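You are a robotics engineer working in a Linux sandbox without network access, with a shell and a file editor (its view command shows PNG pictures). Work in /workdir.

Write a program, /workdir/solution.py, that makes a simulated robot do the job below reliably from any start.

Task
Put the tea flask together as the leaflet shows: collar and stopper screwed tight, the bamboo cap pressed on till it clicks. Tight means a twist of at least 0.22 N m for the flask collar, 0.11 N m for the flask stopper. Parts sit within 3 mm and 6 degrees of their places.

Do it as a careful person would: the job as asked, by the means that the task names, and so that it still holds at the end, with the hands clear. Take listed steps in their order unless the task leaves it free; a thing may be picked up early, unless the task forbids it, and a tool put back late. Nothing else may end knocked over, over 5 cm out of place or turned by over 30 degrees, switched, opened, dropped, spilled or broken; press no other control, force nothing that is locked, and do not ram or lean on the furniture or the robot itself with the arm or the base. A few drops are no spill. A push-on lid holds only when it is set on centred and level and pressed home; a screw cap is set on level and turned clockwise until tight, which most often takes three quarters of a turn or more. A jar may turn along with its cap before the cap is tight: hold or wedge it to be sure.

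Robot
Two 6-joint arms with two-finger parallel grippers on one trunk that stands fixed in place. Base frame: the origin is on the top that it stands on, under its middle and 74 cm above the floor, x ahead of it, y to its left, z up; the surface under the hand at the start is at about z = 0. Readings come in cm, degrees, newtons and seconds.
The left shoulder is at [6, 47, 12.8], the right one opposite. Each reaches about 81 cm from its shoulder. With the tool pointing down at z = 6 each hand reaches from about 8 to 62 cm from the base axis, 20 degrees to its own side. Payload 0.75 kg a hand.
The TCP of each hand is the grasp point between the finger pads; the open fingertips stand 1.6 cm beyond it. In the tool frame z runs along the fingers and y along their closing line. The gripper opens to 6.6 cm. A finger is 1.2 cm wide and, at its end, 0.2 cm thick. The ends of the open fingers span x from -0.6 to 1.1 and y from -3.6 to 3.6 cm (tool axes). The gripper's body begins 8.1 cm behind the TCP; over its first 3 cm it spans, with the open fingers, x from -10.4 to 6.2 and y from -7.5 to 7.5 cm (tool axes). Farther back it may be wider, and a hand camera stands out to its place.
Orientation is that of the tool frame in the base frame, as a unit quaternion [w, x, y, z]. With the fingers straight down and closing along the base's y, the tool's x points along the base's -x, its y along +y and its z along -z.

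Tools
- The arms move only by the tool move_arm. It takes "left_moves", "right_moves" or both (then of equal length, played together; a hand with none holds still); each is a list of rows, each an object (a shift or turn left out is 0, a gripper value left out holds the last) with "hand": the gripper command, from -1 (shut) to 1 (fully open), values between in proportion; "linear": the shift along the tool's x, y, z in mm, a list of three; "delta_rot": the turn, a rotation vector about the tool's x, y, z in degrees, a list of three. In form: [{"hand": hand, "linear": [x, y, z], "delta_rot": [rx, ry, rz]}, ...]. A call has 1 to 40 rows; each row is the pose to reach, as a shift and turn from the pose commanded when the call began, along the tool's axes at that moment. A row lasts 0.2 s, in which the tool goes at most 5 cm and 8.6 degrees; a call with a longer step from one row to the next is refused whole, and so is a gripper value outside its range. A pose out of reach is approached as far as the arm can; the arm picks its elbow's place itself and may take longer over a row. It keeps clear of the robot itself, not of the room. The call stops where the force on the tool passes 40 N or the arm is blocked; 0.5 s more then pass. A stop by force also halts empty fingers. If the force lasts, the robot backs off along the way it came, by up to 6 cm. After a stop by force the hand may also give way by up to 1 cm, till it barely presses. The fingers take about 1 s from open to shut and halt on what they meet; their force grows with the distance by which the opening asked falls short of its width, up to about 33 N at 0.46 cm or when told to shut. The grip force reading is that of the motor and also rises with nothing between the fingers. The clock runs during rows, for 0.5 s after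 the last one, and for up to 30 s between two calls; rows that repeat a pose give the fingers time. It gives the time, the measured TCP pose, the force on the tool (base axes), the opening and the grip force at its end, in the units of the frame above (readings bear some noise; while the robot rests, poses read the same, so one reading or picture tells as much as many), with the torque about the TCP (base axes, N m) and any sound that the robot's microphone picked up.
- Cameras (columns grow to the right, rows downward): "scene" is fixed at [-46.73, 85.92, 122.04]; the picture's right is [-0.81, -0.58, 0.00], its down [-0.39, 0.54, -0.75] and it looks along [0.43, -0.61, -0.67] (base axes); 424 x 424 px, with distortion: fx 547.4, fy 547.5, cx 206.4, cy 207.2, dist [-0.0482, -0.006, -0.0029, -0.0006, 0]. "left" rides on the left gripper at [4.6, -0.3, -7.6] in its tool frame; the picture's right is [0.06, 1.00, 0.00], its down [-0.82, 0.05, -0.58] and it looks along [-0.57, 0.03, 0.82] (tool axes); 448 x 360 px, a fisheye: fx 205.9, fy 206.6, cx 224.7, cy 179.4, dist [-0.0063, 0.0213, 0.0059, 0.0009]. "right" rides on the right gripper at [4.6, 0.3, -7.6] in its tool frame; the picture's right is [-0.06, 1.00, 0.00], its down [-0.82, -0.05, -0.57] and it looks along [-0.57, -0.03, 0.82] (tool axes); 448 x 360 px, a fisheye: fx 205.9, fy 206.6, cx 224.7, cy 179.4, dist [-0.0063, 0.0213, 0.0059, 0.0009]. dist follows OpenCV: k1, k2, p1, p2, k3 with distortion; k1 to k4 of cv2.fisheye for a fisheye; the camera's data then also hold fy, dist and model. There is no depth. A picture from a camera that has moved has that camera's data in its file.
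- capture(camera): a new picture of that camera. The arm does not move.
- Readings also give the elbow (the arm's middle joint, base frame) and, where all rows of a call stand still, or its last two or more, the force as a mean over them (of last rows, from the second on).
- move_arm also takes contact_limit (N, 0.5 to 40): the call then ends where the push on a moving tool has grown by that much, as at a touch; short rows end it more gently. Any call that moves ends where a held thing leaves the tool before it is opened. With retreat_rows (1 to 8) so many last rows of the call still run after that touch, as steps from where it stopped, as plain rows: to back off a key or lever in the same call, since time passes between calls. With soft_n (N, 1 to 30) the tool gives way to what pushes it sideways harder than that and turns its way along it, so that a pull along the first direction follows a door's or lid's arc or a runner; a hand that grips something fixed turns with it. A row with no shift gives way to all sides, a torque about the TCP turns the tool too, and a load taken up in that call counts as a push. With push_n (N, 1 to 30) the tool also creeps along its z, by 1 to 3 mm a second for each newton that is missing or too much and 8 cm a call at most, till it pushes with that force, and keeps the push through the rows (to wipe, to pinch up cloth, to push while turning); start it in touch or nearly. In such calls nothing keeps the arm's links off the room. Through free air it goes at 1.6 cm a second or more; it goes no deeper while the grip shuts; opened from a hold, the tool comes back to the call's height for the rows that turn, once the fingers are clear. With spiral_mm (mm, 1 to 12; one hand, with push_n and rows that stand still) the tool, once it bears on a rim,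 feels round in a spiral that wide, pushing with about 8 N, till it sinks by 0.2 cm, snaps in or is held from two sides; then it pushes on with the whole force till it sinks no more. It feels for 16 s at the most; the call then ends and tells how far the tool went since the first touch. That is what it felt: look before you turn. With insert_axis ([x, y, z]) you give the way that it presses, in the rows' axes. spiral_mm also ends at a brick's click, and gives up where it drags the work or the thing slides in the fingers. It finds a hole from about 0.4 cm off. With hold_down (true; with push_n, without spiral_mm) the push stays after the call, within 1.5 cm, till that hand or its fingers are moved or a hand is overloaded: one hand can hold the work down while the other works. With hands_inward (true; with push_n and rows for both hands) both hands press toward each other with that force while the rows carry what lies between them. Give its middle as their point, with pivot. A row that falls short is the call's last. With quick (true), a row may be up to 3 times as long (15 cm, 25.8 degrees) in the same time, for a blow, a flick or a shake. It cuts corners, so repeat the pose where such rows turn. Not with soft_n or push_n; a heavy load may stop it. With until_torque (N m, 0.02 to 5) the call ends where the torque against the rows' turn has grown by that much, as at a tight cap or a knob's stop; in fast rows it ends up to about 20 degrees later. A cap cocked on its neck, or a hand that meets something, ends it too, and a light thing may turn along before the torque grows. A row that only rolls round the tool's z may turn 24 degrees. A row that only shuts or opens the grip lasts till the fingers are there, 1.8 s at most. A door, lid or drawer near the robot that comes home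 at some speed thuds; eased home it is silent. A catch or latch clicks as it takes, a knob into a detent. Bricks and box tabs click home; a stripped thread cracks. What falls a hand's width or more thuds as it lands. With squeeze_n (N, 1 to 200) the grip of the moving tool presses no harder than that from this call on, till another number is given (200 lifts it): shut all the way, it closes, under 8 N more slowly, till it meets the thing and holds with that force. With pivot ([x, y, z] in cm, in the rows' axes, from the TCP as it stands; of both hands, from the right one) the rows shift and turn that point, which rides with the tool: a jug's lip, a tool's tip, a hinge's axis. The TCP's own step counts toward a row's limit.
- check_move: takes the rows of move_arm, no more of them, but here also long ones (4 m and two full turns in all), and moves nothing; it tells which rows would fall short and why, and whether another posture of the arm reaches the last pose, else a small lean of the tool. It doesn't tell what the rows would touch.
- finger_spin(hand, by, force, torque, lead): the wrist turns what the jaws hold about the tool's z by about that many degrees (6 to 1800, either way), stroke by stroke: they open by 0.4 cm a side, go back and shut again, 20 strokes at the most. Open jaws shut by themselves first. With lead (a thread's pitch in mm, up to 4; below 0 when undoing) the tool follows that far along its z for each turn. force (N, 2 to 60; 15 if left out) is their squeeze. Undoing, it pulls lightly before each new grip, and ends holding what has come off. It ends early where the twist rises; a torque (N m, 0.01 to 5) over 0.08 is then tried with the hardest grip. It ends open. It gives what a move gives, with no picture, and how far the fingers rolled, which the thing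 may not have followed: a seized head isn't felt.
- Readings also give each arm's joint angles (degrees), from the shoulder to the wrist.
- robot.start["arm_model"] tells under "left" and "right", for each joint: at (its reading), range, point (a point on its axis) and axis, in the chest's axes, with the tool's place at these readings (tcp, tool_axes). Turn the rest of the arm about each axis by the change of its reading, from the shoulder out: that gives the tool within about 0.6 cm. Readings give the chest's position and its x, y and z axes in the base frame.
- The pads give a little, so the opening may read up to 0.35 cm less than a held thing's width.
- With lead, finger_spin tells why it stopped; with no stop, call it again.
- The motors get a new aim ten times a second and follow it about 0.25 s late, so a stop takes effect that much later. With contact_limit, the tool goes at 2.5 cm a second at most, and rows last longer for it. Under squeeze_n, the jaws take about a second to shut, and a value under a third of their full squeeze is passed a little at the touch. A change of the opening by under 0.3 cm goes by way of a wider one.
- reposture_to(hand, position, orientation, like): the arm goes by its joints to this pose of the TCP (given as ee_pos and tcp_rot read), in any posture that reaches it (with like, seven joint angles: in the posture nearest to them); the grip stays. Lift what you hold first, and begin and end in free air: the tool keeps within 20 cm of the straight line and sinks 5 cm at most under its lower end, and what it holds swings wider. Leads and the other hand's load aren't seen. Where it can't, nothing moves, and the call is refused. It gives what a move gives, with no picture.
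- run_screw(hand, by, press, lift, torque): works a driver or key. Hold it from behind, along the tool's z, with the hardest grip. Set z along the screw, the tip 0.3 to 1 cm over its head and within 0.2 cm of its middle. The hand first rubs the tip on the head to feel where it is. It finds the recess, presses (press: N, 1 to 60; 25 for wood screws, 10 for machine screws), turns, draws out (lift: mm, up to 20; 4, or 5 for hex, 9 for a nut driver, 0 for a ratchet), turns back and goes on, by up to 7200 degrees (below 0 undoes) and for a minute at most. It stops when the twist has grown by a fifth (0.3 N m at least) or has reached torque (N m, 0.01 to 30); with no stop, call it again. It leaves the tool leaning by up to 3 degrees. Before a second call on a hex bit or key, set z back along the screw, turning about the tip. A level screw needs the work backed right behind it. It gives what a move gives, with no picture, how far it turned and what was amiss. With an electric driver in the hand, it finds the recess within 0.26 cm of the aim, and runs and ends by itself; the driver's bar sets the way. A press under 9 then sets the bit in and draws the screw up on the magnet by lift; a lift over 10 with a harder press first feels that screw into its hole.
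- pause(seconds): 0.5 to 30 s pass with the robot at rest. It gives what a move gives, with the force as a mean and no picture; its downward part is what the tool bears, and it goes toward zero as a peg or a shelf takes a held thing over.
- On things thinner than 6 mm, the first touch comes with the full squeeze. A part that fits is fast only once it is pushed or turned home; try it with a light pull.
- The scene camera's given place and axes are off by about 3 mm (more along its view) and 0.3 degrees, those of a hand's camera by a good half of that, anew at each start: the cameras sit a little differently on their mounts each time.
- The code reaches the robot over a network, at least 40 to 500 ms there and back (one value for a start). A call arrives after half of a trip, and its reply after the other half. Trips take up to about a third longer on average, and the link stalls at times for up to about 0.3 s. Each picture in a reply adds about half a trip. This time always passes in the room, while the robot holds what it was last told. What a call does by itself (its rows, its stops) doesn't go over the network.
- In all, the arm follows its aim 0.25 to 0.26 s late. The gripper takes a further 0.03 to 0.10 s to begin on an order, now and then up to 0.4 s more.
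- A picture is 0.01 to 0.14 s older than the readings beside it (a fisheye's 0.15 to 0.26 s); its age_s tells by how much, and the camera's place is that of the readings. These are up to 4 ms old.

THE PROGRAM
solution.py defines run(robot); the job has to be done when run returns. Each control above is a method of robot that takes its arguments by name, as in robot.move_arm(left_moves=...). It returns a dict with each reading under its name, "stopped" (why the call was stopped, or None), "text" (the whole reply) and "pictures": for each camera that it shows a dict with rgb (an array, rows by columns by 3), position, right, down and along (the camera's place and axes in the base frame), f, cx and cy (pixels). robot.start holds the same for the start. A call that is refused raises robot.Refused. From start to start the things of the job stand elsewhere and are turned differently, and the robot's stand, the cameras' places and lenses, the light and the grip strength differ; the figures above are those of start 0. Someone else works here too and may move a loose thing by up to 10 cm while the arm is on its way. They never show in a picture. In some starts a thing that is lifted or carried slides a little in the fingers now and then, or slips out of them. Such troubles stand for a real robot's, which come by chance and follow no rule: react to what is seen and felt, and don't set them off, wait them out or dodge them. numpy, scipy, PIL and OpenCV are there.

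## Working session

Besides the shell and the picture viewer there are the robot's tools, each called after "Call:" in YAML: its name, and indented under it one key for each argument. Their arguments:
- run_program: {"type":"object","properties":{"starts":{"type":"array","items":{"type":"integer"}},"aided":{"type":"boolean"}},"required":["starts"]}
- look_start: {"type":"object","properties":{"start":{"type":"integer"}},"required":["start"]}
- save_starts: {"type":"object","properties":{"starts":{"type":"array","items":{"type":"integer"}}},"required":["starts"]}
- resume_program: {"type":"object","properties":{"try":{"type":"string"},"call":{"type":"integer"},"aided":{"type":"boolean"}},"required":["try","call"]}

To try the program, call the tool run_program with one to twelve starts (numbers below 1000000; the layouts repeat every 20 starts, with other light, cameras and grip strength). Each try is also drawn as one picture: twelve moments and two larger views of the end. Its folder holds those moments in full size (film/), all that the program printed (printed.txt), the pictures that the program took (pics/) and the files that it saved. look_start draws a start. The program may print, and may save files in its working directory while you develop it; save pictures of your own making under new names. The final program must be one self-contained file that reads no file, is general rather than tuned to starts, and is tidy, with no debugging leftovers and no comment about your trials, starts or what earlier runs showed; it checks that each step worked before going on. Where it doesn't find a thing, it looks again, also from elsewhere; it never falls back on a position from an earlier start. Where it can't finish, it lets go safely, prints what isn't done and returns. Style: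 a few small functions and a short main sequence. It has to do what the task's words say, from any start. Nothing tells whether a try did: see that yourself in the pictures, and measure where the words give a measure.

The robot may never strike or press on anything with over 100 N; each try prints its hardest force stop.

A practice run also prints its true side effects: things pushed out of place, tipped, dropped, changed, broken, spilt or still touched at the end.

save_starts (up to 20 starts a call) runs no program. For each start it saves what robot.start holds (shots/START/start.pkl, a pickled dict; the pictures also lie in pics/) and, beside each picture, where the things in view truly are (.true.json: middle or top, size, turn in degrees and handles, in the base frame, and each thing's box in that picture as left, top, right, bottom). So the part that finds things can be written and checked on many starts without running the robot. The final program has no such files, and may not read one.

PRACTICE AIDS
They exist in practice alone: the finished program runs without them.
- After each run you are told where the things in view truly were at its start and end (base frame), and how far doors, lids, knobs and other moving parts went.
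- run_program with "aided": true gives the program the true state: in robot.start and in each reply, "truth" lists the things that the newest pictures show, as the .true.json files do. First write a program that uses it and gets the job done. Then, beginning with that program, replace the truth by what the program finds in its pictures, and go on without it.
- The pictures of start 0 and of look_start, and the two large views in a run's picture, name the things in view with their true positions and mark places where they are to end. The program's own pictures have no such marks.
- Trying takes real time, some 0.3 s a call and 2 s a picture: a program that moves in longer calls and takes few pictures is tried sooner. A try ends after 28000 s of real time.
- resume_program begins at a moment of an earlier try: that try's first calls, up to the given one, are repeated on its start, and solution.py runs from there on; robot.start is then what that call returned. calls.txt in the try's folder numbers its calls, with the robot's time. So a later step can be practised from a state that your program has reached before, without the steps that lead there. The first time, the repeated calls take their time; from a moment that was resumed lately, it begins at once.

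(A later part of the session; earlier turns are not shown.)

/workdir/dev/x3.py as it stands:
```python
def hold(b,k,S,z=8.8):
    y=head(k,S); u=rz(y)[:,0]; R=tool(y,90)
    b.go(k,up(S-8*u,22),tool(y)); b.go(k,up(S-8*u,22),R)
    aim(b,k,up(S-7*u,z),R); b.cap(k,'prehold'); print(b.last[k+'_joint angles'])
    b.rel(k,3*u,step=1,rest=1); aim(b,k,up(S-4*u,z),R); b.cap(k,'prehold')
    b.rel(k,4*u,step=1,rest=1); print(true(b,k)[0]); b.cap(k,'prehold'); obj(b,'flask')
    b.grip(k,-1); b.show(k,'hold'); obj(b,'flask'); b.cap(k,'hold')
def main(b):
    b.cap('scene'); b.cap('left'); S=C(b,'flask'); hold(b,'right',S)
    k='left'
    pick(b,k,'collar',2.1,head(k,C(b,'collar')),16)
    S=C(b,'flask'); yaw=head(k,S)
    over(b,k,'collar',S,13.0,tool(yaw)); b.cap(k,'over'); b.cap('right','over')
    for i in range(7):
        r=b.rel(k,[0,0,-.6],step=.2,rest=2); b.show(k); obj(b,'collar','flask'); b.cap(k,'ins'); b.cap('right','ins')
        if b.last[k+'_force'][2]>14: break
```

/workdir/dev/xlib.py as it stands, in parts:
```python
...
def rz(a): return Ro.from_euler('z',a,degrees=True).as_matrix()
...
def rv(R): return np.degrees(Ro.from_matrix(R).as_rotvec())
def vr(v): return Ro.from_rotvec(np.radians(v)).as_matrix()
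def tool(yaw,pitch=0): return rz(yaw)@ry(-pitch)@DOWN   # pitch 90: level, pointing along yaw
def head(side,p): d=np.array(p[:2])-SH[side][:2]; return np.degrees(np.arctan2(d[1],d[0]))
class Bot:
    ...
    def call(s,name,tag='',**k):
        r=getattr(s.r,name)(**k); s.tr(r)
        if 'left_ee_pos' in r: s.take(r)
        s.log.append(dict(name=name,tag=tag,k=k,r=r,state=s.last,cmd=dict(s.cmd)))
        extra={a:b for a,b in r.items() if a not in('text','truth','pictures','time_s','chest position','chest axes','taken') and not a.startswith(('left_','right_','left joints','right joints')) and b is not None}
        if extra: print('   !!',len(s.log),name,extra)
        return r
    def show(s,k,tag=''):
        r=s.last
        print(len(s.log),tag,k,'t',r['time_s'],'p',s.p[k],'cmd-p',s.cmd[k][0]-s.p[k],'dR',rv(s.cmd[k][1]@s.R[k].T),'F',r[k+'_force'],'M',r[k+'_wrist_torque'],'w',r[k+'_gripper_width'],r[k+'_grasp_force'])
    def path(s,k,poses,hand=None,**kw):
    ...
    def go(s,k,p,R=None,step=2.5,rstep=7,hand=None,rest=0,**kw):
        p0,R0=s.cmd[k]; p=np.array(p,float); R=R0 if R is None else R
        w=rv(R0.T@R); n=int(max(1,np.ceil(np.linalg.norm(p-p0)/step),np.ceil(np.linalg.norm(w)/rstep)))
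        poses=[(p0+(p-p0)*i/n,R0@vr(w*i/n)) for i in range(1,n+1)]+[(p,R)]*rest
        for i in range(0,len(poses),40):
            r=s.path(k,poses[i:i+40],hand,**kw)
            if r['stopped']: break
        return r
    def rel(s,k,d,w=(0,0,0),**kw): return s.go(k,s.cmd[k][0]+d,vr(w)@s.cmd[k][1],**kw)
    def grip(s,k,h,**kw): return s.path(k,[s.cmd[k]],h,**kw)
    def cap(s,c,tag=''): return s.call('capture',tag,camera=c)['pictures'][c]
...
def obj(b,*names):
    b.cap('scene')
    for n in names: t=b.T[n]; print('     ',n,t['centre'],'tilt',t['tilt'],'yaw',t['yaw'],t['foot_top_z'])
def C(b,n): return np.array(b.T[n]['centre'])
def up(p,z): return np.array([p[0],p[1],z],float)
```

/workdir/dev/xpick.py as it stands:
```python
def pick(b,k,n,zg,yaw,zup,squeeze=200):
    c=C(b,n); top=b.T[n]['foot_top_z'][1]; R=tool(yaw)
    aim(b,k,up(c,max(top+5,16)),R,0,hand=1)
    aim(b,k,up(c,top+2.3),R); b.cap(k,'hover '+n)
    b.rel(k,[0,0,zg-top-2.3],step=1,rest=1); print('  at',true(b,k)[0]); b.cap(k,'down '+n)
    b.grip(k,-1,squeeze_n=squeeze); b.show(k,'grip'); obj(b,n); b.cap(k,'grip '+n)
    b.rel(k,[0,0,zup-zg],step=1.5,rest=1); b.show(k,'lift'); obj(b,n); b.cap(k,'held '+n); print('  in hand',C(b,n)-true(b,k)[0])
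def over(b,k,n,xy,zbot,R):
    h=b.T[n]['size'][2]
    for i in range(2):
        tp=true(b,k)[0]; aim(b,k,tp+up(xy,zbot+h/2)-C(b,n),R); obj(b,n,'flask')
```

```bash
cd /workdir/dev; grep -v "^chest\|^right_\|^left_" ../runs/007*/printed.txt | sed -e 's/  */ /g' | cut -c1-420
```

```text
[66.2, 37.4, 0.0, 50.2, 3.5, 88.4, 1.2]
2 left t 226.9 p [26.79 -3.21 14.35] cmd-p [ 0.01 -0.01 0.7 ] dR [-0.22 -0.13 0.17] F [-6.8, 15.4, 0.7] M [-0.25, -0.19, 0.08] w 5.42 22.0
 !! 3 finger_spin {'stopped': 'the force on the tool changed by as much as was asked; the commanded pose is now the measured one', 'fingers rolled': 150.0, 'strokes': 2}
st_torque: [0.1, -0.08, 0.04]
stopped: the force on the tool changed by as much as was asked; the commanded pose is now the measured one
fingers rolled: 150.0
strokes: 2
3 left t 254.9 p [26.73 -3.04 19.52] cmd-p [0. 0. 0.] dR [0. 0. 0.] F [-5.8, 14.2, -6.7] M [-0.26, -0.1, 0.01] w 6.63 0.0
[66.0, 41.2, 0.0, 33.4, 4.1, 102.4, -175.2]
 collar [27.2, -3.3, 12.7] tilt 0 yaw 120.0 [11.3, 14.2]
 flask [27.2, -3.3, 6.0] tilt 0 yaw 31.0 [0.0, 12.0]
 basket [27.1, -3.3, 9.5] tilt 0 yaw -47.0 [6.8, 12.2]
 !! 7 finger_spin {'stopped': 'the jaws are shut, and hold nothing', 'fingers rolled': 0.0, 'strokes': 0}
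0.5, 0.3, -0.5]
fingers rolled: 0.0
strokes: 0
stopped: the jaws are shut, and hold nothing
7 left t 258.5 p [26.73 -3.06 19.58] cmd-p [0. 0. 0.] dR [0. 0. 0.] F [-2.9, 6.4, -4.4] M [-0.09, -0.11, 0.02] w 0.0 17.6
[66.0, 41.2, 0.0, 33.3, 4.1, 102.5, -175.2]
 collar [27.2, -3.3, 12.7] tilt 0 yaw 120.0 [11.3, 14.2]
 flask [27.2, -3.3, 6.0] tilt 0 yaw 31.0 [0.0, 12.0]
 basket [27.1, -3.3, 9.5] tilt 0 yaw -47.0 [6.8, 12.2]
 !! 11 finger_spin {'stopped': 'the jaws are shut, and hold nothing', 'fingers rolled': 0.0, 'strokes': 0}
 [0.4, 0.6, 0.6]
fingers rolled: 0.0
strokes: 0
stopped: the jaws are shut, and hold nothing
11 left t 261.5 p [26.72 -3.07 19.61] cmd-p [0. 0. 0.] dR [0. 0. 0.] F [-2.7, 5.0, -3.6] M [-0.08, -0.09, -0.03] w 0.0 17.0
[66.0, 41.2, 0.0, 33.3, 4.1, 102.5, -175.2]
 collar [27.2, -3.3, 12.7] tilt 0 yaw 120.0 [11.3, 14.2]
 flask [27.2, -3.3, 6.0] tilt 0 yaw 31.0 [0.0, 12.0]
 basket [27.1, -3.3, 9.5] tilt 0 yaw -47.0 [6.8, 12.2]
```

```bash
cd /workdir/dev; cat >> xpick.py <<'E'
def roll(b,k,deg,rstep=12,**kw):
    p,R=b.cmd[k]; n=int(np.ceil(abs(deg)/rstep))
    return b.path(k,[(p,R@rz(deg*i/n)) for i in range(1,n+1)]+[(p,R@rz(deg))]*2,**kw)
def brief(b,k,n):
    b.cap('scene'); r=b.last; t=b.T[n]; f=b.T['flask']
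    print(len(b.log),'q7',r[k+'_joint angles'][6],'lag %.1f'%rv(b.cmd[k][1]@b.R[k].T)[2],'p',b.p[k],'F',r[k+'_force'],'Mz',r[k+'_wrist_torque'][2],'w',r[k+'_gripper_width'],n,t['centre'],t['yaw'],t['tilt'],'flask',f['centre'][:2],f['yaw'],f['tilt'])
E
cat > x4.py <<'E'
def main(b):
    k='left'
    b.cmd[k]=(b.p[k]+[-.35,-.11,-1.17],vr([1,.89,-.48])@b.R[k])
    b.rel(k,[0.1,0,.7],rest=2); brief(b,k,'collar')
    for i in range(4): roll(b,k,40); brief(b,k,'collar')
    b.grip(k,1); brief(b,k,'collar'); roll(b,k,-325,20); brief(b,k,'collar'); b.grip(k,-1); brief(b,k,'collar')
    for i in range(30):
        roll(b,k,15 if abs(b.last[k+'_wrist_torque'][2])<.13 else 5); brief(b,k,'collar')
        if abs(b.last[k+'_wrist_torque'][2])>.5 or b.last[k+'_joint angles'][6]<-155: break
    b.cap('right'); b.grip(k,1); brief(b,k,'collar')
E
cat xlib.py am3.py xpick.py x4.py > ../solution.py
```

```text
(no output)
```

Call:
resume_program:
  try: "runs/006_start3"
  call: 214
  aided: true

```text
start 3: the program ran to its end; ended at 284 s after 63 calls; force stops 0; side effects: flask body is still touched; picture: runs/008_start3/film.png
truly, at the start (base frame, cm): glass flask middle [28.4, -5.4, 6.0], turned 42.0 degrees; grip sleeve middle [36.8, 26.7, 2.8], turned -46.0 degrees; leaf basket middle [29.2, -26.5, 2.7], turned -71.0 degrees; flask collar middle [20.6, 11.2, 1.5], turned -91.0 degrees; flask stopper middle [38.0, -3.6, 1.2], turned 161.0 degrees; bamboo flask cap middle [24.0, 20.7, 1.7], turned -14.0 degrees; tea flask leaflet middle [52.1, -6.8, 13.3], turned -89.0 degrees
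truly, at the end (base frame, cm): glass flask middle [27.1, -3.2, 6.0], turned 31.0 degrees; grip sleeve middle [27.1, -3.3, 3.8], turned -79.0 degrees; leaf basket middle [27.0, -3.3, 9.5], turned -46.0 degrees; flask collar middle [27.1, -3.2, 12.4], turned 139.0 degrees; flask stopper middle [38.0, -3.6, 1.2], turned 161.0 degrees; bamboo flask cap middle [24.0, 20.7, 1.7], turned -14.0 degrees; tea flask leaflet middle [52.1, -6.8, 13.3], turned -89.0 degrees
 35.0 1 flask [27.0, -3.2] 31.0 1
28 q7 76.3 lag -0.6 p [26.74 -3.2  13.78] F [4.0, -9.2, 5.2] Mz 0.04 w 5.3 collar [27.0, -3.1, 12.7] 20.0 1 flask [27.0, -3.2] 31.0 1
30 q7 61.3 lag -0.4 p [26.73 -3.21 13.77] F [-5.8, 14.9, -0.6] Mz 0.04 w 5.3 collar [27.0, -3.2, 12.6] 5.0 1 flask [27.0, -3.2] 31.0 1
32 q7 46.3 lag -0.4 p [26.72 -3.24 13.76] F [1.8, -3.9, 2.0] Mz 0.01 w 5.3 collar [27.0, -3.2, 12.6] -11.0 1 flask [27.0, -3.2] 31.0 1
34 q7 31.2 lag -0.3 p [26.69 -3.25 13.75] F [-4.1, 9.9, -0.6] Mz 0.06 w 5.3 collar [26.9, -3.2, 12.6] -26.0 1 flask [27.0, -3.2] 31.0 0
36 q7 16.1 lag -0.2 p [26.69 -3.26 13.74] F [-3.3, 10.3, 0.5] Mz 0.11 w 5.3 collar [26.9, -3.2, 12.6] -41.0 1 flask [27.0, -3.2] 31.0 1
38 q7 1.4 lag -0.4 p [26.64 -3.27 13.74] F [3.5, -8.5, 5.5] Mz 0.04 w 5.3 collar [26.9, -3.2, 12.6] -56.0 1 flask [27.0, -3.1] 31.0 1
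40 q7 -13.4 lag -0.7 p [26.6  -3.28 13.73] F [4.5, -10.3, 7.5] Mz 0.04 w 5.3 collar [26.9, -3.2, 12.6] -70.0 1 flask [27.0, -3.1] 31.0 1
42 q7 -28.7 lag -0.4 p [26.56 -3.28 13.71] F [4.1, -9.5, 6.3] Mz 0.07 w 5.31 collar [26.9, -3.2, 12.6] -86.0 1 flask [27.0, -3.1] 31.0 1
44 q7 -43.6 lag -0.3 p [26.49 -3.22 13.71] F [-7.8, 16.8, 0.3] Mz 0.09 w 5.31 collar [26.8, -3.1, 12.6] -101.0 1 flask [27.0, -3.1] 31.0 1
46 q7 -58.7 lag -0.2 p [26.47 -3.2  13.7 ] F [-8.0, 14.9, -0.5] Mz 0.09 w 5.31 collar [26.8, -3.1, 12.6] -116.0 1 flask [27.0, -3.1] 31.0 1
48 q7 -73.6 lag -0.3 p [26.58 -3.25 13.66] F [6.5, -12.9, 8.8] Mz 0.01 w 5.3 collar [26.9, -3.2, 12.6] -131.0 1 flask [27.0, -3.2] 31.0 1
50 q7 -88.7 lag -0.3 p [26.58 -3.21 13.64] F [-1.4, 4.2, 0.1] Mz 0.06 w 5.3 collar [26.9, -3.1, 12.5] -146.0 1 flask [27.0, -3.2] 31.0 1
52 q7 -103.4 lag -0.7 p [26.59 -3.2  13.63] F [-2.1, 3.4, -0.2] Mz 0.05 w 5.3 collar [26.9, -3.1, 12.5] -161.0 1 flask [27.0, -3.2] 31.0 1
54 q7 -118.7 lag -0.3 p [26.61 -3.18 13.61] F [2.0, -4.1, 1.5] Mz -0.03 w 5.3 collar [27.0, -3.1, 12.5] -176.0 1 flask [27.1, -3.2] 31.0 1
56 q7 -133.8 lag -0.3 p [26.64 -3.18 13.59] F [-0.3, -0.1, 0.8] Mz 0.02 w 5.3 collar [27.0, -3.2, 12.5] 169.0 1 flask [27.1, -3.2] 31.0 1
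58 q7 -148.4 lag -0.6 p [26.64 -3.17 13.56] F [0.3, -0.6, 0.4] Mz 0.01 w 5.3 collar [27.0, -3.2, 12.5] 154.0 1 flask [27.1, -3.2] 31.0 1
60 q7 -163.4 lag -0.7 p [26.74 -3.19 13.53] F [-1.6, 2.0, 0.6] Mz 0.06 w 5.3 collar [27.1, -3.2, 12.5] 139.0 0 flask [27.1, -3.2] 31.0 0
63 q7 -164.1 lag 0.0 p [26.76 -3.24 13.52] F [4.8, -10.7, 3.9] Mz 0.02 w 6.61 collar [27.1, -3.2, 12.4] 139.0 0 flask [27.1, -3.2] 31.0 0
```

```bash
cd /workdir/dev; cat ../runs/008*/printed.txt | sed -e 's/  */ /g' | cut -c1-220 | head -20
```

```text
2 q7 1.2 lag -0.4 p [26.78 -3.18 14.34] F [-6.9, 15.4, -1.5] Mz 0.07 w 5.41 collar [27.1, -3.3, 12.8] -90.0 0 flask [27.1, -3.3] 31.0 0
4 q7 -38.7 lag -0.5 p [26.81 -3.19 14.26] F [-2.8, 7.9, 2.6] Mz 0.1 w 5.41 collar [27.1, -3.3, 12.8] -130.0 0 flask [27.1, -3.3] 31.0 0
6 q7 -78.7 lag -0.4 p [26.88 -3.24 14.2 ] F [5.8, -11.4, 10.0] Mz 0.05 w 5.42 collar [27.1, -3.3, 12.8] -170.0 0 flask [27.1, -3.3] 31.0 0
8 q7 -118.8 lag -0.4 p [26.89 -3.29 14.16] F [7.2, -15.0, 11.5] Mz 0.04 w 5.42 collar [27.1, -3.3, 12.7] 149.0 0 flask [27.1, -3.3] 31.0 0
10 q7 -158.8 lag -0.4 p [26.79 -3.32 14.13] F [-4.8, 11.0, -3.6] Mz 0.1 w 5.43 collar [27.0, -3.2, 12.7] 109.0 0 flask [27.1, -3.2] 31.0 0
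12 q7 -159.0 lag -0.1 p [26.76 -3.23 14.11] F [-3.7, 8.8, -1.1] Mz 0.06 w 6.6 collar [27.1, -3.3, 12.7] 109.0 0 flask [27.1, -3.2] 31.0 0
14 q7 165.7 lag 0.1 p [26.71 -3.2 13.87] F [-0.5, 0.6, 1.3] Mz -0.02 w 6.6 collar [27.1, -3.2, 12.7] 109.0 0 flask [27.1, -3.2] 31.0 0
16 q7 165.8 lag 0.1 p [26.76 -3.18 13.87] F [-7.9, 17.7, 0.0] Mz 0.01 w 5.3 collar [27.1, -3.2, 12.7] 109.0 0 flask [27.1, -3.2] 31.0 0
18 q7 151.4 lag -0.6 p [26.76 -3.19 13.86] F [7.1, -14.9, 12.2] Mz 0.04 w 5.3 collar [27.1, -3.2, 12.7] 95.0 0 flask [27.1, -3.2] 31.0 0
20 q7 136.2 lag -0.4 p [26.75 -3.18 13.86] F [3.3, -6.1, 5.6] Mz 0.03 w 5.3 collar [27.0, -3.2, 12.7] 80.0 0 flask [27.1, -3.2] 31.0 0
22 q7 121.6 lag -0.8 p [26.73 -3.17 13.85] F [-0.1, 2.5, 1.4] Mz 0.06 w 5.3 collar [27.0, -3.2, 12.7] 65.0 1 flask [27.1, -3.2] 31.0 1
24 q7 106.4 lag -0.6 p [26.73 -3.17 13.83] F [1.1, -2.2, 3.6] Mz 0.04 w 5.3 collar [27.0, -3.2, 12.7] 50.0 1 flask [27.1, -3.2] 31.0 1
26 q7 91.3 lag -0.4 p [26.73 -3.17 13.82] F [-2.5, 5.5, 0.2] Mz 0.07 w 5.3 collar [27.0, -3.2, 12.7] 35.0 1 flask [27.0, -3.2] 31.0 1
28 q7 76.3 lag -0.6 p [26.74 -3.2 13.78] F [4.0, -9.2, 5.2] Mz 0.04 w 5.3 collar [27.0, -3.1, 12.7] 20.0 1 flask [27.0, -3.2] 31.0 1
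30 q7 61.3 lag -0.4 p [26.73 -3.21 13.77] F [-5.8, 14.9, -0.6] Mz 0.04 w 5.3 collar [27.0, -3.2, 12.6] 5.0 1 flask [27.0, -3.2] 31.0 1
32 q7 46.3 lag -0.4 p [26.72 -3.24 13.76] F [1.8, -3.9, 2.0] Mz 0.01 w 5.3 collar [27.0, -3.2, 12.6] -11.0 1 flask [27.0, -3.2] 31.0 1
34 q7 31.2 lag -0.3 p [26.69 -3.25 13.75] F [-4.1, 9.9, -0.6] Mz 0.06 w 5.3 collar [26.9, -3.2, 12.6] -26.0 1 flask [27.0, -3.2] 31.0 0
36 q7 16.1 lag -0.2 p [26.69 -3.26 13.74] F [-3.3, 10.3, 0.5] Mz 0.11 w 5.3 collar [26.9, -3.2, 12.6] -41.0 1 flask [27.0, -3.2] 31.0 1
38 q7 1.4 lag -0.4 p [26.64 -3.27 13.74] F [3.5, -8.5, 5.5] Mz 0.04 w 5.3 collar [26.9, -3.2, 12.6] -56.0 1 flask [27.0, -3.1] 31.0 1
40 q7 -13.4 lag -0.7 p [26.6 -3.28 13.73] F [4.5, -10.3, 7.5] Mz 0.04 w 5.3 collar [26.9, -3.2, 12.6] -70.0 1 flask [27.0, -3.1] 31.0 1
```

```bash
cd /workdir/dev; cat > x4.py <<'E'
def main(b):
    k='left'
    b.cmd[k]=(b.p[k]+[-.1,-.11,0],b.R[k])
    roll(b,k,-330,22); b.grip(k,-1); brief(b,k,'collar')
    for i in range(26):
        roll(b,k,25 if abs(b.last[k+'_wrist_torque'][2])<.13 else 3); brief(b,k,'collar')
        if abs(b.last[k+'_wrist_torque'][2])>1.5 or b.last[k+'_joint angles'][6]<-145: break
    b.cap('right'); b.grip(k,1); brief(b,k,'collar')
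E
sed -i "s/'F',r\[k+'_force'\],'Mz'/'Fz',r[k+'_force'][2],'Mz'/; s/,'flask',f\['centre'\]\[:2\],f\['yaw'\]/,'flask',f['yaw']/" xpick.py
cat xlib.py am3.py xpick.py x4.py > ../solution.py
```

```text
(no output)
```

Call:
resume_program:
  try: "runs/008_start3"
  call: 277
  aided: true

```text
start 3: the program ran to its end; ended at 339 s after 58 calls; force stops 0; side effects: flask body is still touched; picture: runs/009_start3/film.png
truly, at the start (base frame, cm): glass flask middle [28.4, -5.4, 6.0], turned 42.0 degrees; grip sleeve middle [36.8, 26.7, 2.8], turned -46.0 degrees; leaf basket middle [29.2, -26.5, 2.7], turned -71.0 degrees; flask collar middle [20.6, 11.2, 1.5], turned -91.0 degrees; flask stopper middle [38.0, -3.6, 1.2], turned 161.0 degrees; bamboo flask cap middle [24.0, 20.7, 1.7], turned -14.0 degrees; tea flask leaflet middle [52.1, -6.8, 13.3], turned -89.0 degrees
truly, at the end (base frame, cm): glass flask middle [26.6, -3.2, 6.1], turned 24.0 degrees; grip sleeve middle [26.5, -3.3, 3.9], turned -86.0 degrees; leaf basket middle [26.6, -3.2, 9.5], turned -54.0 degrees; flask collar middle [26.7, -3.2, 12.3], turned -107.0 degrees; flask stopper middle [38.0, -3.6, 1.2], turned 161.0 degrees; bamboo flask cap middle [24.0, 20.7, 1.7], turned -14.0 degrees; tea flask leaflet middle [52.1, -6.8, 13.3], turned -89.0 degrees
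1.0 0
15 q7 16.2 lag -0.3 p [26.63 -3.27 13.51] Fz 1.6 Mz 0.07 w 5.41 collar [26.9, -3.2, 12.3] -11.0 1 flask 31.0 1
17 q7 -8.5 lag -0.6 p [26.58 -3.27 13.5 ] Fz -1.2 Mz 0.04 w 5.4 collar [26.9, -3.2, 12.3] -35.0 1 flask 31.0 1
19 q7 -33.4 lag -0.7 p [26.55 -3.27 13.5 ] Fz 1.2 Mz 0.07 w 5.4 collar [26.8, -3.2, 12.3] -60.0 1 flask 31.0 1
21 q7 -58.5 lag -0.4 p [26.53 -3.26 13.49] Fz 1.0 Mz 0.02 w 5.4 collar [26.9, -3.2, 12.3] -86.0 1 flask 31.0 1
23 q7 -82.8 lag -1.3 p [26.7  -3.2  13.45] Fz -1.6 Mz 0.23 w 5.36 collar [26.7, -3.3, 12.3] -103.0 0 flask 26.0 0
25 q7 -85.1 lag -2.0 p [26.77 -3.17 13.44] Fz -1.7 Mz 0.34 w 5.36 collar [26.7, -3.3, 12.3] -103.0 0 flask 26.0 0
27 q7 -87.5 lag -2.6 p [26.74 -3.22 13.44] Fz 2.9 Mz 0.37 w 5.36 collar [26.8, -3.3, 12.3] -103.0 0 flask 26.0 0
29 q7 -90.4 lag -2.8 p [26.72 -3.26 13.44] Fz 6.4 Mz 0.4 w 5.36 collar [26.8, -3.3, 12.3] -103.0 0 flask 26.0 0
31 q7 -93.2 lag -3.0 p [26.74 -3.16 13.48] Fz -2.9 Mz 0.45 w 5.35 collar [26.7, -3.3, 12.3] -104.0 0 flask 26.0 0
33 q7 -96.4 lag -2.8 p [26.82 -3.18 13.48] Fz -0.3 Mz 0.45 w 5.35 collar [26.7, -3.3, 12.3] -105.0 0 flask 25.0 0
35 q7 -100.9 lag -1.5 p [26.98 -3.16 13.49] Fz -0.5 Mz 0.23 w 5.26 collar [26.6, -3.3, 12.3] -105.0 0 flask 25.0 0
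37 q7 -104.0 lag -1.5 p [27.07 -3.18 13.49] Fz 1.7 Mz 0.19 w 5.16 collar [26.5, -3.2, 12.3] -105.0 0 flask 25.0 0
39 q7 -106.1 lag -2.4 p [27.12 -3.17 13.5 ] Fz 0.2 Mz 0.32 w 5.13 collar [26.5, -3.2, 12.3] -105.0 1 flask 25.0 1
41 q7 -108.6 lag -3.0 p [27.18 -3.14 13.49] Fz 0.4 Mz 0.41 w 5.12 collar [26.4, -3.2, 12.3] -105.0 1 flask 25.0 1
43 q7 -113.2 lag -1.4 p [27.22 -3.17 13.49] Fz 1.7 Mz 0.13 w 4.93 collar [26.3, -3.1, 12.3] -105.0 1 flask 25.0 1
45 q7 -115.7 lag -2.0 p [27.3  -3.22 13.46] Fz 6.5 Mz 0.24 w 4.88 collar [26.2, -3.1, 12.3] -105.0 1 flask 25.0 1
47 q7 -118.5 lag -2.1 p [27.27 -3.22 13.48] Fz 2.7 Mz 0.25 w 4.79 collar [26.1, -3.0, 12.3] -104.0 1 flask 26.0 1
49 q7 -121.2 lag -2.4 p [27.17 -3.17 13.5 ] Fz 0.1 Mz 0.31 w 4.65 collar [25.9, -2.9, 12.3] -104.0 1 flask 26.0 1
51 q7 -121.8 lag -4.7 p [27.16 -3.18 13.5 ] Fz 0.1 Mz 0.73 w 4.65 collar [25.9, -2.9, 12.3] -105.0 1 flask 26.0 1
53 q7 -127.6 lag -1.8 p [26.99 -3.24 13.53] Fz -1.1 Mz 0.25 w 4.4 collar [25.5, -2.7, 12.3] -106.0 1 flask 26.0 1
55 q7 -130.9 lag -1.3 p [26.95 -3.24 13.62] Fz -2.7 Mz 0.19 w 4.2 collar [25.4, -2.6, 12.3] -105.0 1 flask 26.0 1
58 q7 -132.0 lag -0.2 p [26.79 -3.28 13.6 ] Fz 2.7 Mz 0.05 w 6.59 collar [26.7, -3.2, 12.3] -107.0 2 flask 24.0 2
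```

```bash
cd /workdir/dev; sed -n '1,/^def main/p' x3.py | head -n -1 >> xpick.py; cat > x5.py <<'E'
def unhold(b,k,S):
    y=head(k,S); u=rz(y)[:,0]
    b.grip(k,1); b.rel(k,-8*u,step=1.5); b.rel(k,[0,0,13]); b.go(k,b.cmd[k][0],tool(y))
def main(b):
    k='left'; b.cap('scene'); b.grip(k,1); b.rel(k,[0,0,5]); b.go(k,[22,22,22],tool(-57),rstep=8); obj(b,'flask','collar')
    S=C(b,'flask'); unhold(b,'right',S); obj(b,'flask'); b.go('right',[25,-22,22],tool(53))
    hold(b,'left',S)
    k='right'; b.go(k,[36,-16,18],tool(110))
    pick(b,k,'stopper',2.0,110,17.5)
    S=C(b,'flask'); yaw=head(k,S)
    b.go(k,b.cmd[k][0]+[-4,-8,0]); roll(b,k,-(yaw+160-110),20)
    over(b,k,'stopper',S,14.5,tool(yaw+160)); b.cap(k,'over'); b.cap('left','over')
    for i in range(7):
        r=b.rel(k,[0,0,-.6],step=.2,rest=2); brief(b,k,'stopper'); b.cap(k,'ins'); b.cap('left','ins')
        if b.last[k+'_force'][2]>10: break
    for j in range(3):
        for i in range(30):
            roll(b,k,30 if abs(b.last[k+'_wrist_torque'][2])<.13 else 2); brief(b,k,'stopper')
            if abs(b.last[k+'_wrist_torque'][2])>.27: return
            if b.last[k+'_joint angles'][6]>135: break
        b.grip(k,.4); roll(b,k,-300,22); b.grip(k,-1)
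E
cat xlib.py am3.py xpick.py x5.py > ../solution.py
```

```text
(no output)
```

Call:
resume_program:
  try: "runs/009_start3"
  call: 304
  aided: true

```text
start 3: the program crashed; ended at 336 s after 15 calls; force stops 0; side effects: none; picture: runs/010_start3/film.png
truly, at the start (base frame, cm): glass flask middle [28.4, -5.4, 6.0], turned 42.0 degrees; grip sleeve middle [36.8, 26.7, 2.8], turned -46.0 degrees; leaf basket middle [29.2, -26.5, 2.7], turned -71.0 degrees; flask collar middle [20.6, 11.2, 1.5], turned -91.0 degrees; flask stopper middle [38.0, -3.6, 1.2], turned 161.0 degrees; bamboo flask cap middle [24.0, 20.7, 1.7], turned -14.0 degrees; tea flask leaflet middle [52.1, -6.8, 13.3], turned -89.0 degrees
truly, at the end (base frame, cm): glass flask middle [26.7, -3.3, 6.0], turned 26.0 degrees; grip sleeve middle [26.7, -3.4, 3.8], turned -84.0 degrees; leaf basket middle [26.7, -3.4, 9.5], turned -52.0 degrees; flask collar middle [26.7, -3.3, 12.2], turned -103.0 degrees; flask stopper middle [38.0, -3.6, 1.2], turned 161.0 degrees; bamboo flask cap middle [24.0, 20.7, 1.7], turned -14.0 degrees; tea flask leaflet middle [52.1, -6.8, 13.3], turned -89.0 degrees
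      flask [26.8, -3.3, 6.0] tilt 1 yaw 26.0 [0.0, 12.1]
      collar [26.9, -3.4, 12.3] tilt 1 yaw -103.0 [10.8, 13.8]
   !! 9 move_arm {'right hand out of reach, approached as far as the arm can': "row 5 (row 5: the arm can't take that pose from this posture; short by 0.0 cm and 7.0 degrees)"}
      flask [26.7, -3.3, 6.0] tilt 0 yaw 26.0 [0.0, 12.0]
   !! 13 move_arm {'left hand out of reach, approached as far as the arm can': "row 10 (row 10: the arm can't take that pose from this posture; short by 0.0 cm and 6.0 degrees)"}
   !! 14 move_arm {'left hand out of reach, approached as far as the arm can': "row 1 (row 1: the arm can't take that pose from this posture; short by 1.9 cm and 5.0 degrees)"}
Traceback (most recent call last):
  File "solution.py", line 59, in run
    try: main(b)
         ~~~~^^^
  File "solution.py", line 124, in main
    hold(b,'left',S)
    ~~~~^^^^^^^^^^^^
  File "solution.py", line 114, in hold
    aim(b,k,up(S-7*u,z),R); b.cap(k,'prehold'); print(b.last[k+'_joint angles'])
    ~~~^^^^^^^^^^^^^^^^^^^
  File "solution.py", line 86, in aim
    b.path(k,[(cp+u+t,cR),(cp+u+t,cR),(cp+u/2+t/2,cR),(cp+u/4,cR),(cp,cR),(cp,cR)])
    ~~~~~~^^^^^^^^^^^^^^^^^^^^^^^^^^^^^^^^^^^^^^^^^^^^^^^^^^^^^^^^^^^^^^^^^^^^^^^^^
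  File "solution.py", line 41, in path
    try: r=s.call('move_arm',**{k+'_moves':rows},**kw)
           ~~~~~~^^^^^^^^^^^^^^^^^^^^^^^^^^^^^^^^^^^^^
  File "solution.py", line 25, in call
    r=getattr(s.r,name)(**k); s.tr(r)
Refused: row 1 steps farther than a row can; nothing moved
```

```bash
cd /workdir/dev; cat ../runs/010*/printed.txt | sed -e 's/ dR \[[^]]*\]//' -e 's/ M \[[^]]*\]//' -e 's/  */ /g' | cut -c1-130 | head -34
```

```text
 flask [26.8, -3.3, 6.0] tilt 1 yaw 26.0 [0.0, 12.1]
 collar [26.9, -3.4, 12.3] tilt 1 yaw -103.0 [10.8, 13.8]
 !! 9 move_arm {'right hand out of reach, approached as far as the arm can': "row 5 (row 5: the arm can't take that pose from this
 flask [26.7, -3.3, 6.0] tilt 0 yaw 26.0 [0.0, 12.0]
 !! 13 move_arm {'left hand out of reach, approached as far as the arm can': "row 10 (row 10: the arm can't take that pose from th
 !! 14 move_arm {'left hand out of reach, approached as far as the arm can': "row 1 (row 1: the arm can't take that pose from this
Traceback (most recent call last):
 File "solution.py", line 59, in run
 try: main(b)
 ~~~~^^^
 File "solution.py", line 124, in main
 hold(b,'left',S)
 ~~~~^^^^^^^^^^^^
 File "solution.py", line 114, in hold
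 aim(b,k,up(S-7*u,z),R); b.cap(k,'prehold'); print(b.last[k+'_joint angles'])
 ~~~^^^^^^^^^^^^^^^^^^^
 File "solution.py", line 86, in aim
 b.path(k,[(cp+u+t,cR),(cp+u+t,cR),(cp+u/2+t/2,cR),(cp+u/4,cR),(cp,cR),(cp,cR)])
 ~~~~~~^^^^^^^^^^^^^^^^^^^^^^^^^^^^^^^^^^^^^^^^^^^^^^^^^^^^^^^^^^^^^^^^^^^^^^^^^
 File "solution.py", line 41, in path
 try: r=s.call('move_arm',**{k+'_moves':rows},**kw)
 ~~~~~~^^^^^^^^^^^^^^^^^^^^^^^^^^^^^^^^^^^^^
 File "solution.py", line 25, in call
 r=getattr(s.r,name)(**k); s.tr(r)
Refused: row 1 steps farther than a row can; nothing moved
```

```bash
cd /workdir/dev; python3 - <<'E'
s=open('xpick.py').read()
s=s.replace("b.go(k,up(S-8*u,22),tool(y)); b.go(k,up(S-8*u,22),R)","repo(b,k,up(S-16*u,22),90)")
s+='''
def repo(b,k,p,pitch):
    y=head(k,p); R=tool(y,pitch); q=np.roll(Ro.from_matrix(R).as_quat(),1)
    like=[abs(y),-10,0,130 if pitch else 100,0,-45 if pitch else 90,0]
    r=b.call('reposture_to',hand=k,position=[float(x) for x in p],orientation=[float(x) for x in q],like=like); b.cmd[k]=(np.array(p,float),R); b.show(k,'repo'); print(b.last[k+'_joint angles'])
'''
open('xpick.py','w').write(s)
s=open('x5.py').read()
s=s.replace("b.go(k,b.cmd[k][0],tool(y))","repo(b,k,[25,-22 if k=='right' else 22,22],0)").replace("; b.go('right',[25,-22,22],tool(53))","")
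open('x5.py','w').write(s)
E
cat xlib.py am3.py xpick.py x5.py > ../solution.py
```

```text
(no output)
```

Call:
resume_program:
  try: "runs/009_start3"
  call: 304
  aided: true

```text
start 3: the program ran to its end; ended at 435 s after 107 calls; force stops 0; side effects: flask body is still touched; flask stopper is still touched; picture: runs/011_start3/film.png
truly, at the start (base frame, cm): glass flask middle [28.4, -5.4, 6.0], turned 42.0 degrees; grip sleeve middle [36.8, 26.7, 2.8], turned -46.0 degrees; leaf basket middle [29.2, -26.5, 2.7], turned -71.0 degrees; flask collar middle [20.6, 11.2, 1.5], turned -91.0 degrees; flask stopper middle [38.0, -3.6, 1.2], turned 161.0 degrees; bamboo flask cap middle [24.0, 20.7, 1.7], turned -14.0 degrees; tea flask leaflet middle [52.1, -6.8, 13.3], turned -89.0 degrees
truly, at the end (base frame, cm): glass flask middle [26.6, -3.6, 6.0], turned 24.0 degrees; grip sleeve middle [26.6, -3.7, 3.8], turned -86.0 degrees; leaf basket middle [26.5, -3.6, 9.5], turned -54.0 degrees; flask collar middle [26.5, -3.5, 12.3], turned -106.0 degrees; flask stopper middle [26.5, -3.5, 13.9], turned 88.0 degrees; bamboo flask cap middle [24.0, 20.7, 1.7], turned -14.0 degrees; tea flask leaflet middle [52.1, -6.8, 13.3], turned -89.0 degrees
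lask 26.0 0
58 q7 -160.0 lag -0.1 p [26.53 -2.51 16.49] Fz 9.8 Mz -0.05 w 3.18 stopper [27.0, -3.4, 14.3] -89.0 0 flask 26.0 0
62 q7 -160.0 lag -0.3 p [26.54 -2.53 16.48] Fz 13.4 Mz 0.04 w 3.18 stopper [27.0, -3.4, 14.3] -89.0 0 flask 26.0 0
66 q7 -130.2 lag -0.7 p [26.4  -2.48 16.48] Fz 2.6 Mz 0.03 w 3.18 stopper [27.0, -3.4, 14.3] -119.0 0 flask 26.0 0
68 q7 -100.2 lag -0.8 p [26.32 -2.38 16.46] Fz 9.4 Mz 0.05 w 3.18 stopper [26.9, -3.5, 14.3] -149.0 0 flask 26.0 0
70 q7 -70.3 lag -0.9 p [26.32 -2.31 16.46] Fz 9.4 Mz 0.05 w 3.18 stopper [26.9, -3.5, 14.3] -179.0 1 flask 26.0 1
72 q7 -40.2 lag -0.9 p [26.36 -2.29 16.45] Fz 5.5 Mz 0.01 w 3.18 stopper [26.8, -3.6, 14.3] 151.0 1 flask 26.0 1
74 q7 -10.3 lag -0.8 p [26.44 -2.35 16.41] Fz 5.4 Mz 0.05 w 3.18 stopper [26.7, -3.6, 14.3] 121.0 1 flask 26.0 1
76 q7 19.9 lag -0.5 p [26.55 -2.41 16.41] Fz 7.6 Mz 0.03 w 3.18 stopper [26.7, -3.6, 14.2] 91.0 1 flask 26.0 1
78 q7 49.9 lag -0.3 p [26.65 -2.47 16.36] Fz 7.8 Mz 0.02 w 3.18 stopper [26.7, -3.6, 14.2] 61.0 1 flask 26.0 1
80 q7 79.8 lag -0.3 p [26.67 -2.55 16.32] Fz 0.4 Mz 0.04 w 3.18 stopper [26.8, -3.5, 14.2] 31.0 0 flask 26.0 0
82 q7 109.8 lag -0.4 p [26.71 -2.63 16.27] Fz 3.0 Mz 0.0 w 3.18 stopper [26.8, -3.5, 14.1] 0.0 0 flask 26.0 0
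84 q7 139.8 lag -0.3 p [26.63 -2.65 16.22] Fz 6.4 Mz 0.02 w 3.18 stopper [26.9, -3.4, 14.1] -30.0 0 flask 26.0 0
89 q7 -130.1 lag -0.7 p [26.33 -2.48 15.95] Fz 0.4 Mz 0.08 w 3.17 stopper [26.9, -3.5, 14.1] -59.0 0 flask 26.0 0
91 q7 -100.0 lag -0.7 p [26.19 -2.42 15.92] Fz -0.1 Mz 0.05 w 3.17 stopper [26.7, -3.5, 14.1] -89.0 0 flask 25.0 0
93 q7 -70.2 lag -0.9 p [26.14 -2.38 15.89] Fz -3.7 Mz 0.03 w 3.17 stopper [26.6, -3.6, 14.0] -119.0 0 flask 25.0 0
95 q7 -40.2 lag -0.9 p [26.17 -2.37 15.88] Fz 1.0 Mz 0.0 w 3.17 stopper [26.6, -3.6, 14.0] -149.0 0 flask 25.0 0
97 q7 -10.1 lag -0.6 p [26.24 -2.42 15.86] Fz 0.1 Mz 0.04 w 3.17 stopper [26.5, -3.7, 14.0] -179.0 1 flask 25.0 1
99 q7 19.8 lag -0.7 p [26.31 -2.47 15.84] Fz -0.1 Mz 0.09 w 3.17 stopper [26.5, -3.6, 14.0] 151.0 1 flask 25.0 1
101 q7 49.7 lag -0.8 p [26.36 -2.51 15.8 ] Fz 1.1 Mz 0.01 w 3.17 stopper [26.5, -3.6, 14.0] 121.0 1 flask 25.0 1
103 q7 78.8 lag -1.7 p [26.38 -2.53 15.79] Fz 2.1 Mz 0.26 w 3.17 stopper [26.5, -3.5, 13.9] 92.0 1 flask 25.0 1
105 q7 80.8 lag -1.6 p [26.38 -2.54 15.78] Fz 3.7 Mz 0.2 w 3.17 stopper [26.5, -3.5, 13.9] 90.0 1 flask 25.0 1
107 q7 82.4 lag -2.0 p [26.35 -2.52 15.78] Fz 4.3 Mz 0.32 w 3.17 stopper [26.5, -3.5, 13.9] 88.0 1 flask 24.0 1
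```

```bash
cd /workdir/dev; cat ../runs/011*/printed.txt | sed -e 's/ dR \[[^]]*\]//' -e 's/ M \[[^]]*\]//' -e 's/  */ /g' | cut -c1-130 | head -36
```

```text
 flask [26.8, -3.3, 6.0] tilt 1 yaw 26.0 [0.0, 12.1]
 collar [26.9, -3.4, 12.3] tilt 1 yaw -103.0 [10.8, 13.8]
9 repo right t 327.9 p [ 24.79 -22.15 21.33] cmd-p [0.21 0.15 0.67] F [-4.4, -4.7, -5.4] w 6.58 0.1
[53.0, -8.4, 0.0, 102.3, -0.2, 86.9, 0.1]
 flask [26.7, -3.3, 6.0] tilt 0 yaw 26.0 [0.0, 12.0]
11 repo left t 331.6 p [20.78 11.39 21.26] cmd-p [-0.09 0.1 0.74] F [4.5, -7.8, -2.0] w 6.6 0.1
[67.5, -15.7, 0.0, 151.4, 0.1, -44.0, -0.3]
14 aim left [24.13 3.17 8.8 ] err [ 0.01 -0.21 -0.03] [-0.3 -0.05 -0.19] calls 3
[66.2, 24.4, 0.0, 137.4, 3.5, -73.3, 1.3]
19 aim left [25.27 0.4 8.8 ] err [-0.08 -0.02 0. ] [-0.24 -0.16 0. ] calls 3
[26.62 -3.1 8.27]
 flask [26.7, -3.3, 6.0] tilt 0 yaw 26.0 [0.0, 12.0]
24 hold left t 348.6 p [28.44 -1.88 9.27] cmd-p [ 0.3 -0.18 0.85] F [-4.1, 6.2, 4.1] w 5.02 21.2
 flask [26.9, -3.3, 6.0] tilt 0 yaw 26.0 [0.0, 12.0]
28 aim right [38. -3.6 16. ] err [ 0.42 -0.15 -0.45] [-1.17 0.91 0.61] calls 1
31 aim right [38. -3.6 4.7] err [-0.16 0.09 -0.09] [-0.12 0.08 -0.29] calls 3
 at [38.06 -3.31 3.41]
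35 grip right t 362.7 p [37.86 -2.38 3.37] cmd-p [0.16 0.05 0.45] F [-0.2, -1.3, 3.8] w 3.21 21.8
 stopper [38.2, -3.6, 1.2] tilt 0 yaw 160.0 [0.0, 2.4]
38 lift right t 366.3 p [38.01 -2.38 18.32] cmd-p [0.01 0.05 1. ] F [-12.9, -18.0, -6.7] w 3.21 22.4
 stopper [38.4, -3.6, 16.2] tilt 1 yaw 160.0 [14.9, 17.4]
 in hand [ 0.21 -0.23 -2.06]
45 aim right [26.64 -3.47 17.82] err [ 0.01 0.06 -0.23] [-0.14 0.31 -0.16] calls 3
 stopper [26.9, -3.4, 15.5] tilt 1 yaw -89.0 [14.2, 16.7]
 flask [27.0, -3.4, 6.0] tilt 0 yaw 26.0 [0.0, 12.0]
49 aim right [26.75 -3.41 17.79] err [-0.21 0.04 -0.61] [-0.82 0.41 -0.28] calls 3
 stopper [26.8, -3.4, 15.1] tilt 1 yaw -89.0 [13.8, 16.3]
 flask [27.0, -3.4, 6.0] tilt 0 yaw 26.0 [0.0, 12.0]
54 q7 -159.9 lag -0.0 p [26.46 -2.57 16.72] Fz 3.0 Mz -0.04 w 3.18 stopper [27.0, -3.4, 14.6] -89.0 1 flask 26.0 0
58 q7 -160.0 lag -0.1 p [26.53 -2.51 16.49] Fz 9.8 Mz -0.05 w 3.18 stopper [27.0, -3.4, 14.3] -89.0 0 flask 26.0 0
62 q7 -160.0 lag -0.3 p [26.54 -2.53 16.48] Fz 13.4 Mz 0.04 w 3.18 stopper [27.0, -3.4, 14.3] -89.0 0 flask 26.0 0
66 q7 -130.2 lag -0.7 p [26.4 -2.48 16.48] Fz 2.6 Mz 0.03 w 3.18 stopper [27.0, -3.4, 14.3] -119.0 0 flask 26.0 0
68 q7 -100.2 lag -0.8 p [26.32 -2.38 16.46] Fz 9.4 Mz 0.05 w 3.18 stopper [26.9, -3.5, 14.3] -149.0 0 flask 26.0 0
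70 q7 -70.3 lag -0.9 p [26.32 -2.31 16.46] Fz 9.4 Mz 0.05 w 3.18 stopper [26.9, -3.5, 14.3] -179.0 1 flask 26.0 1
72 q7 -40.2 lag -0.9 p [26.36 -2.29 16.45] Fz 5.5 Mz 0.01 w 3.18 stopper [26.8, -3.6, 14.3] 151.0 1 flask 26.0 1
74 q7 -10.3 lag -0.8 p [26.44 -2.35 16.41] Fz 5.4 Mz 0.05 w 3.18 stopper [26.7, -3.6, 14.3] 121.0 1 flask 26.0 1
```

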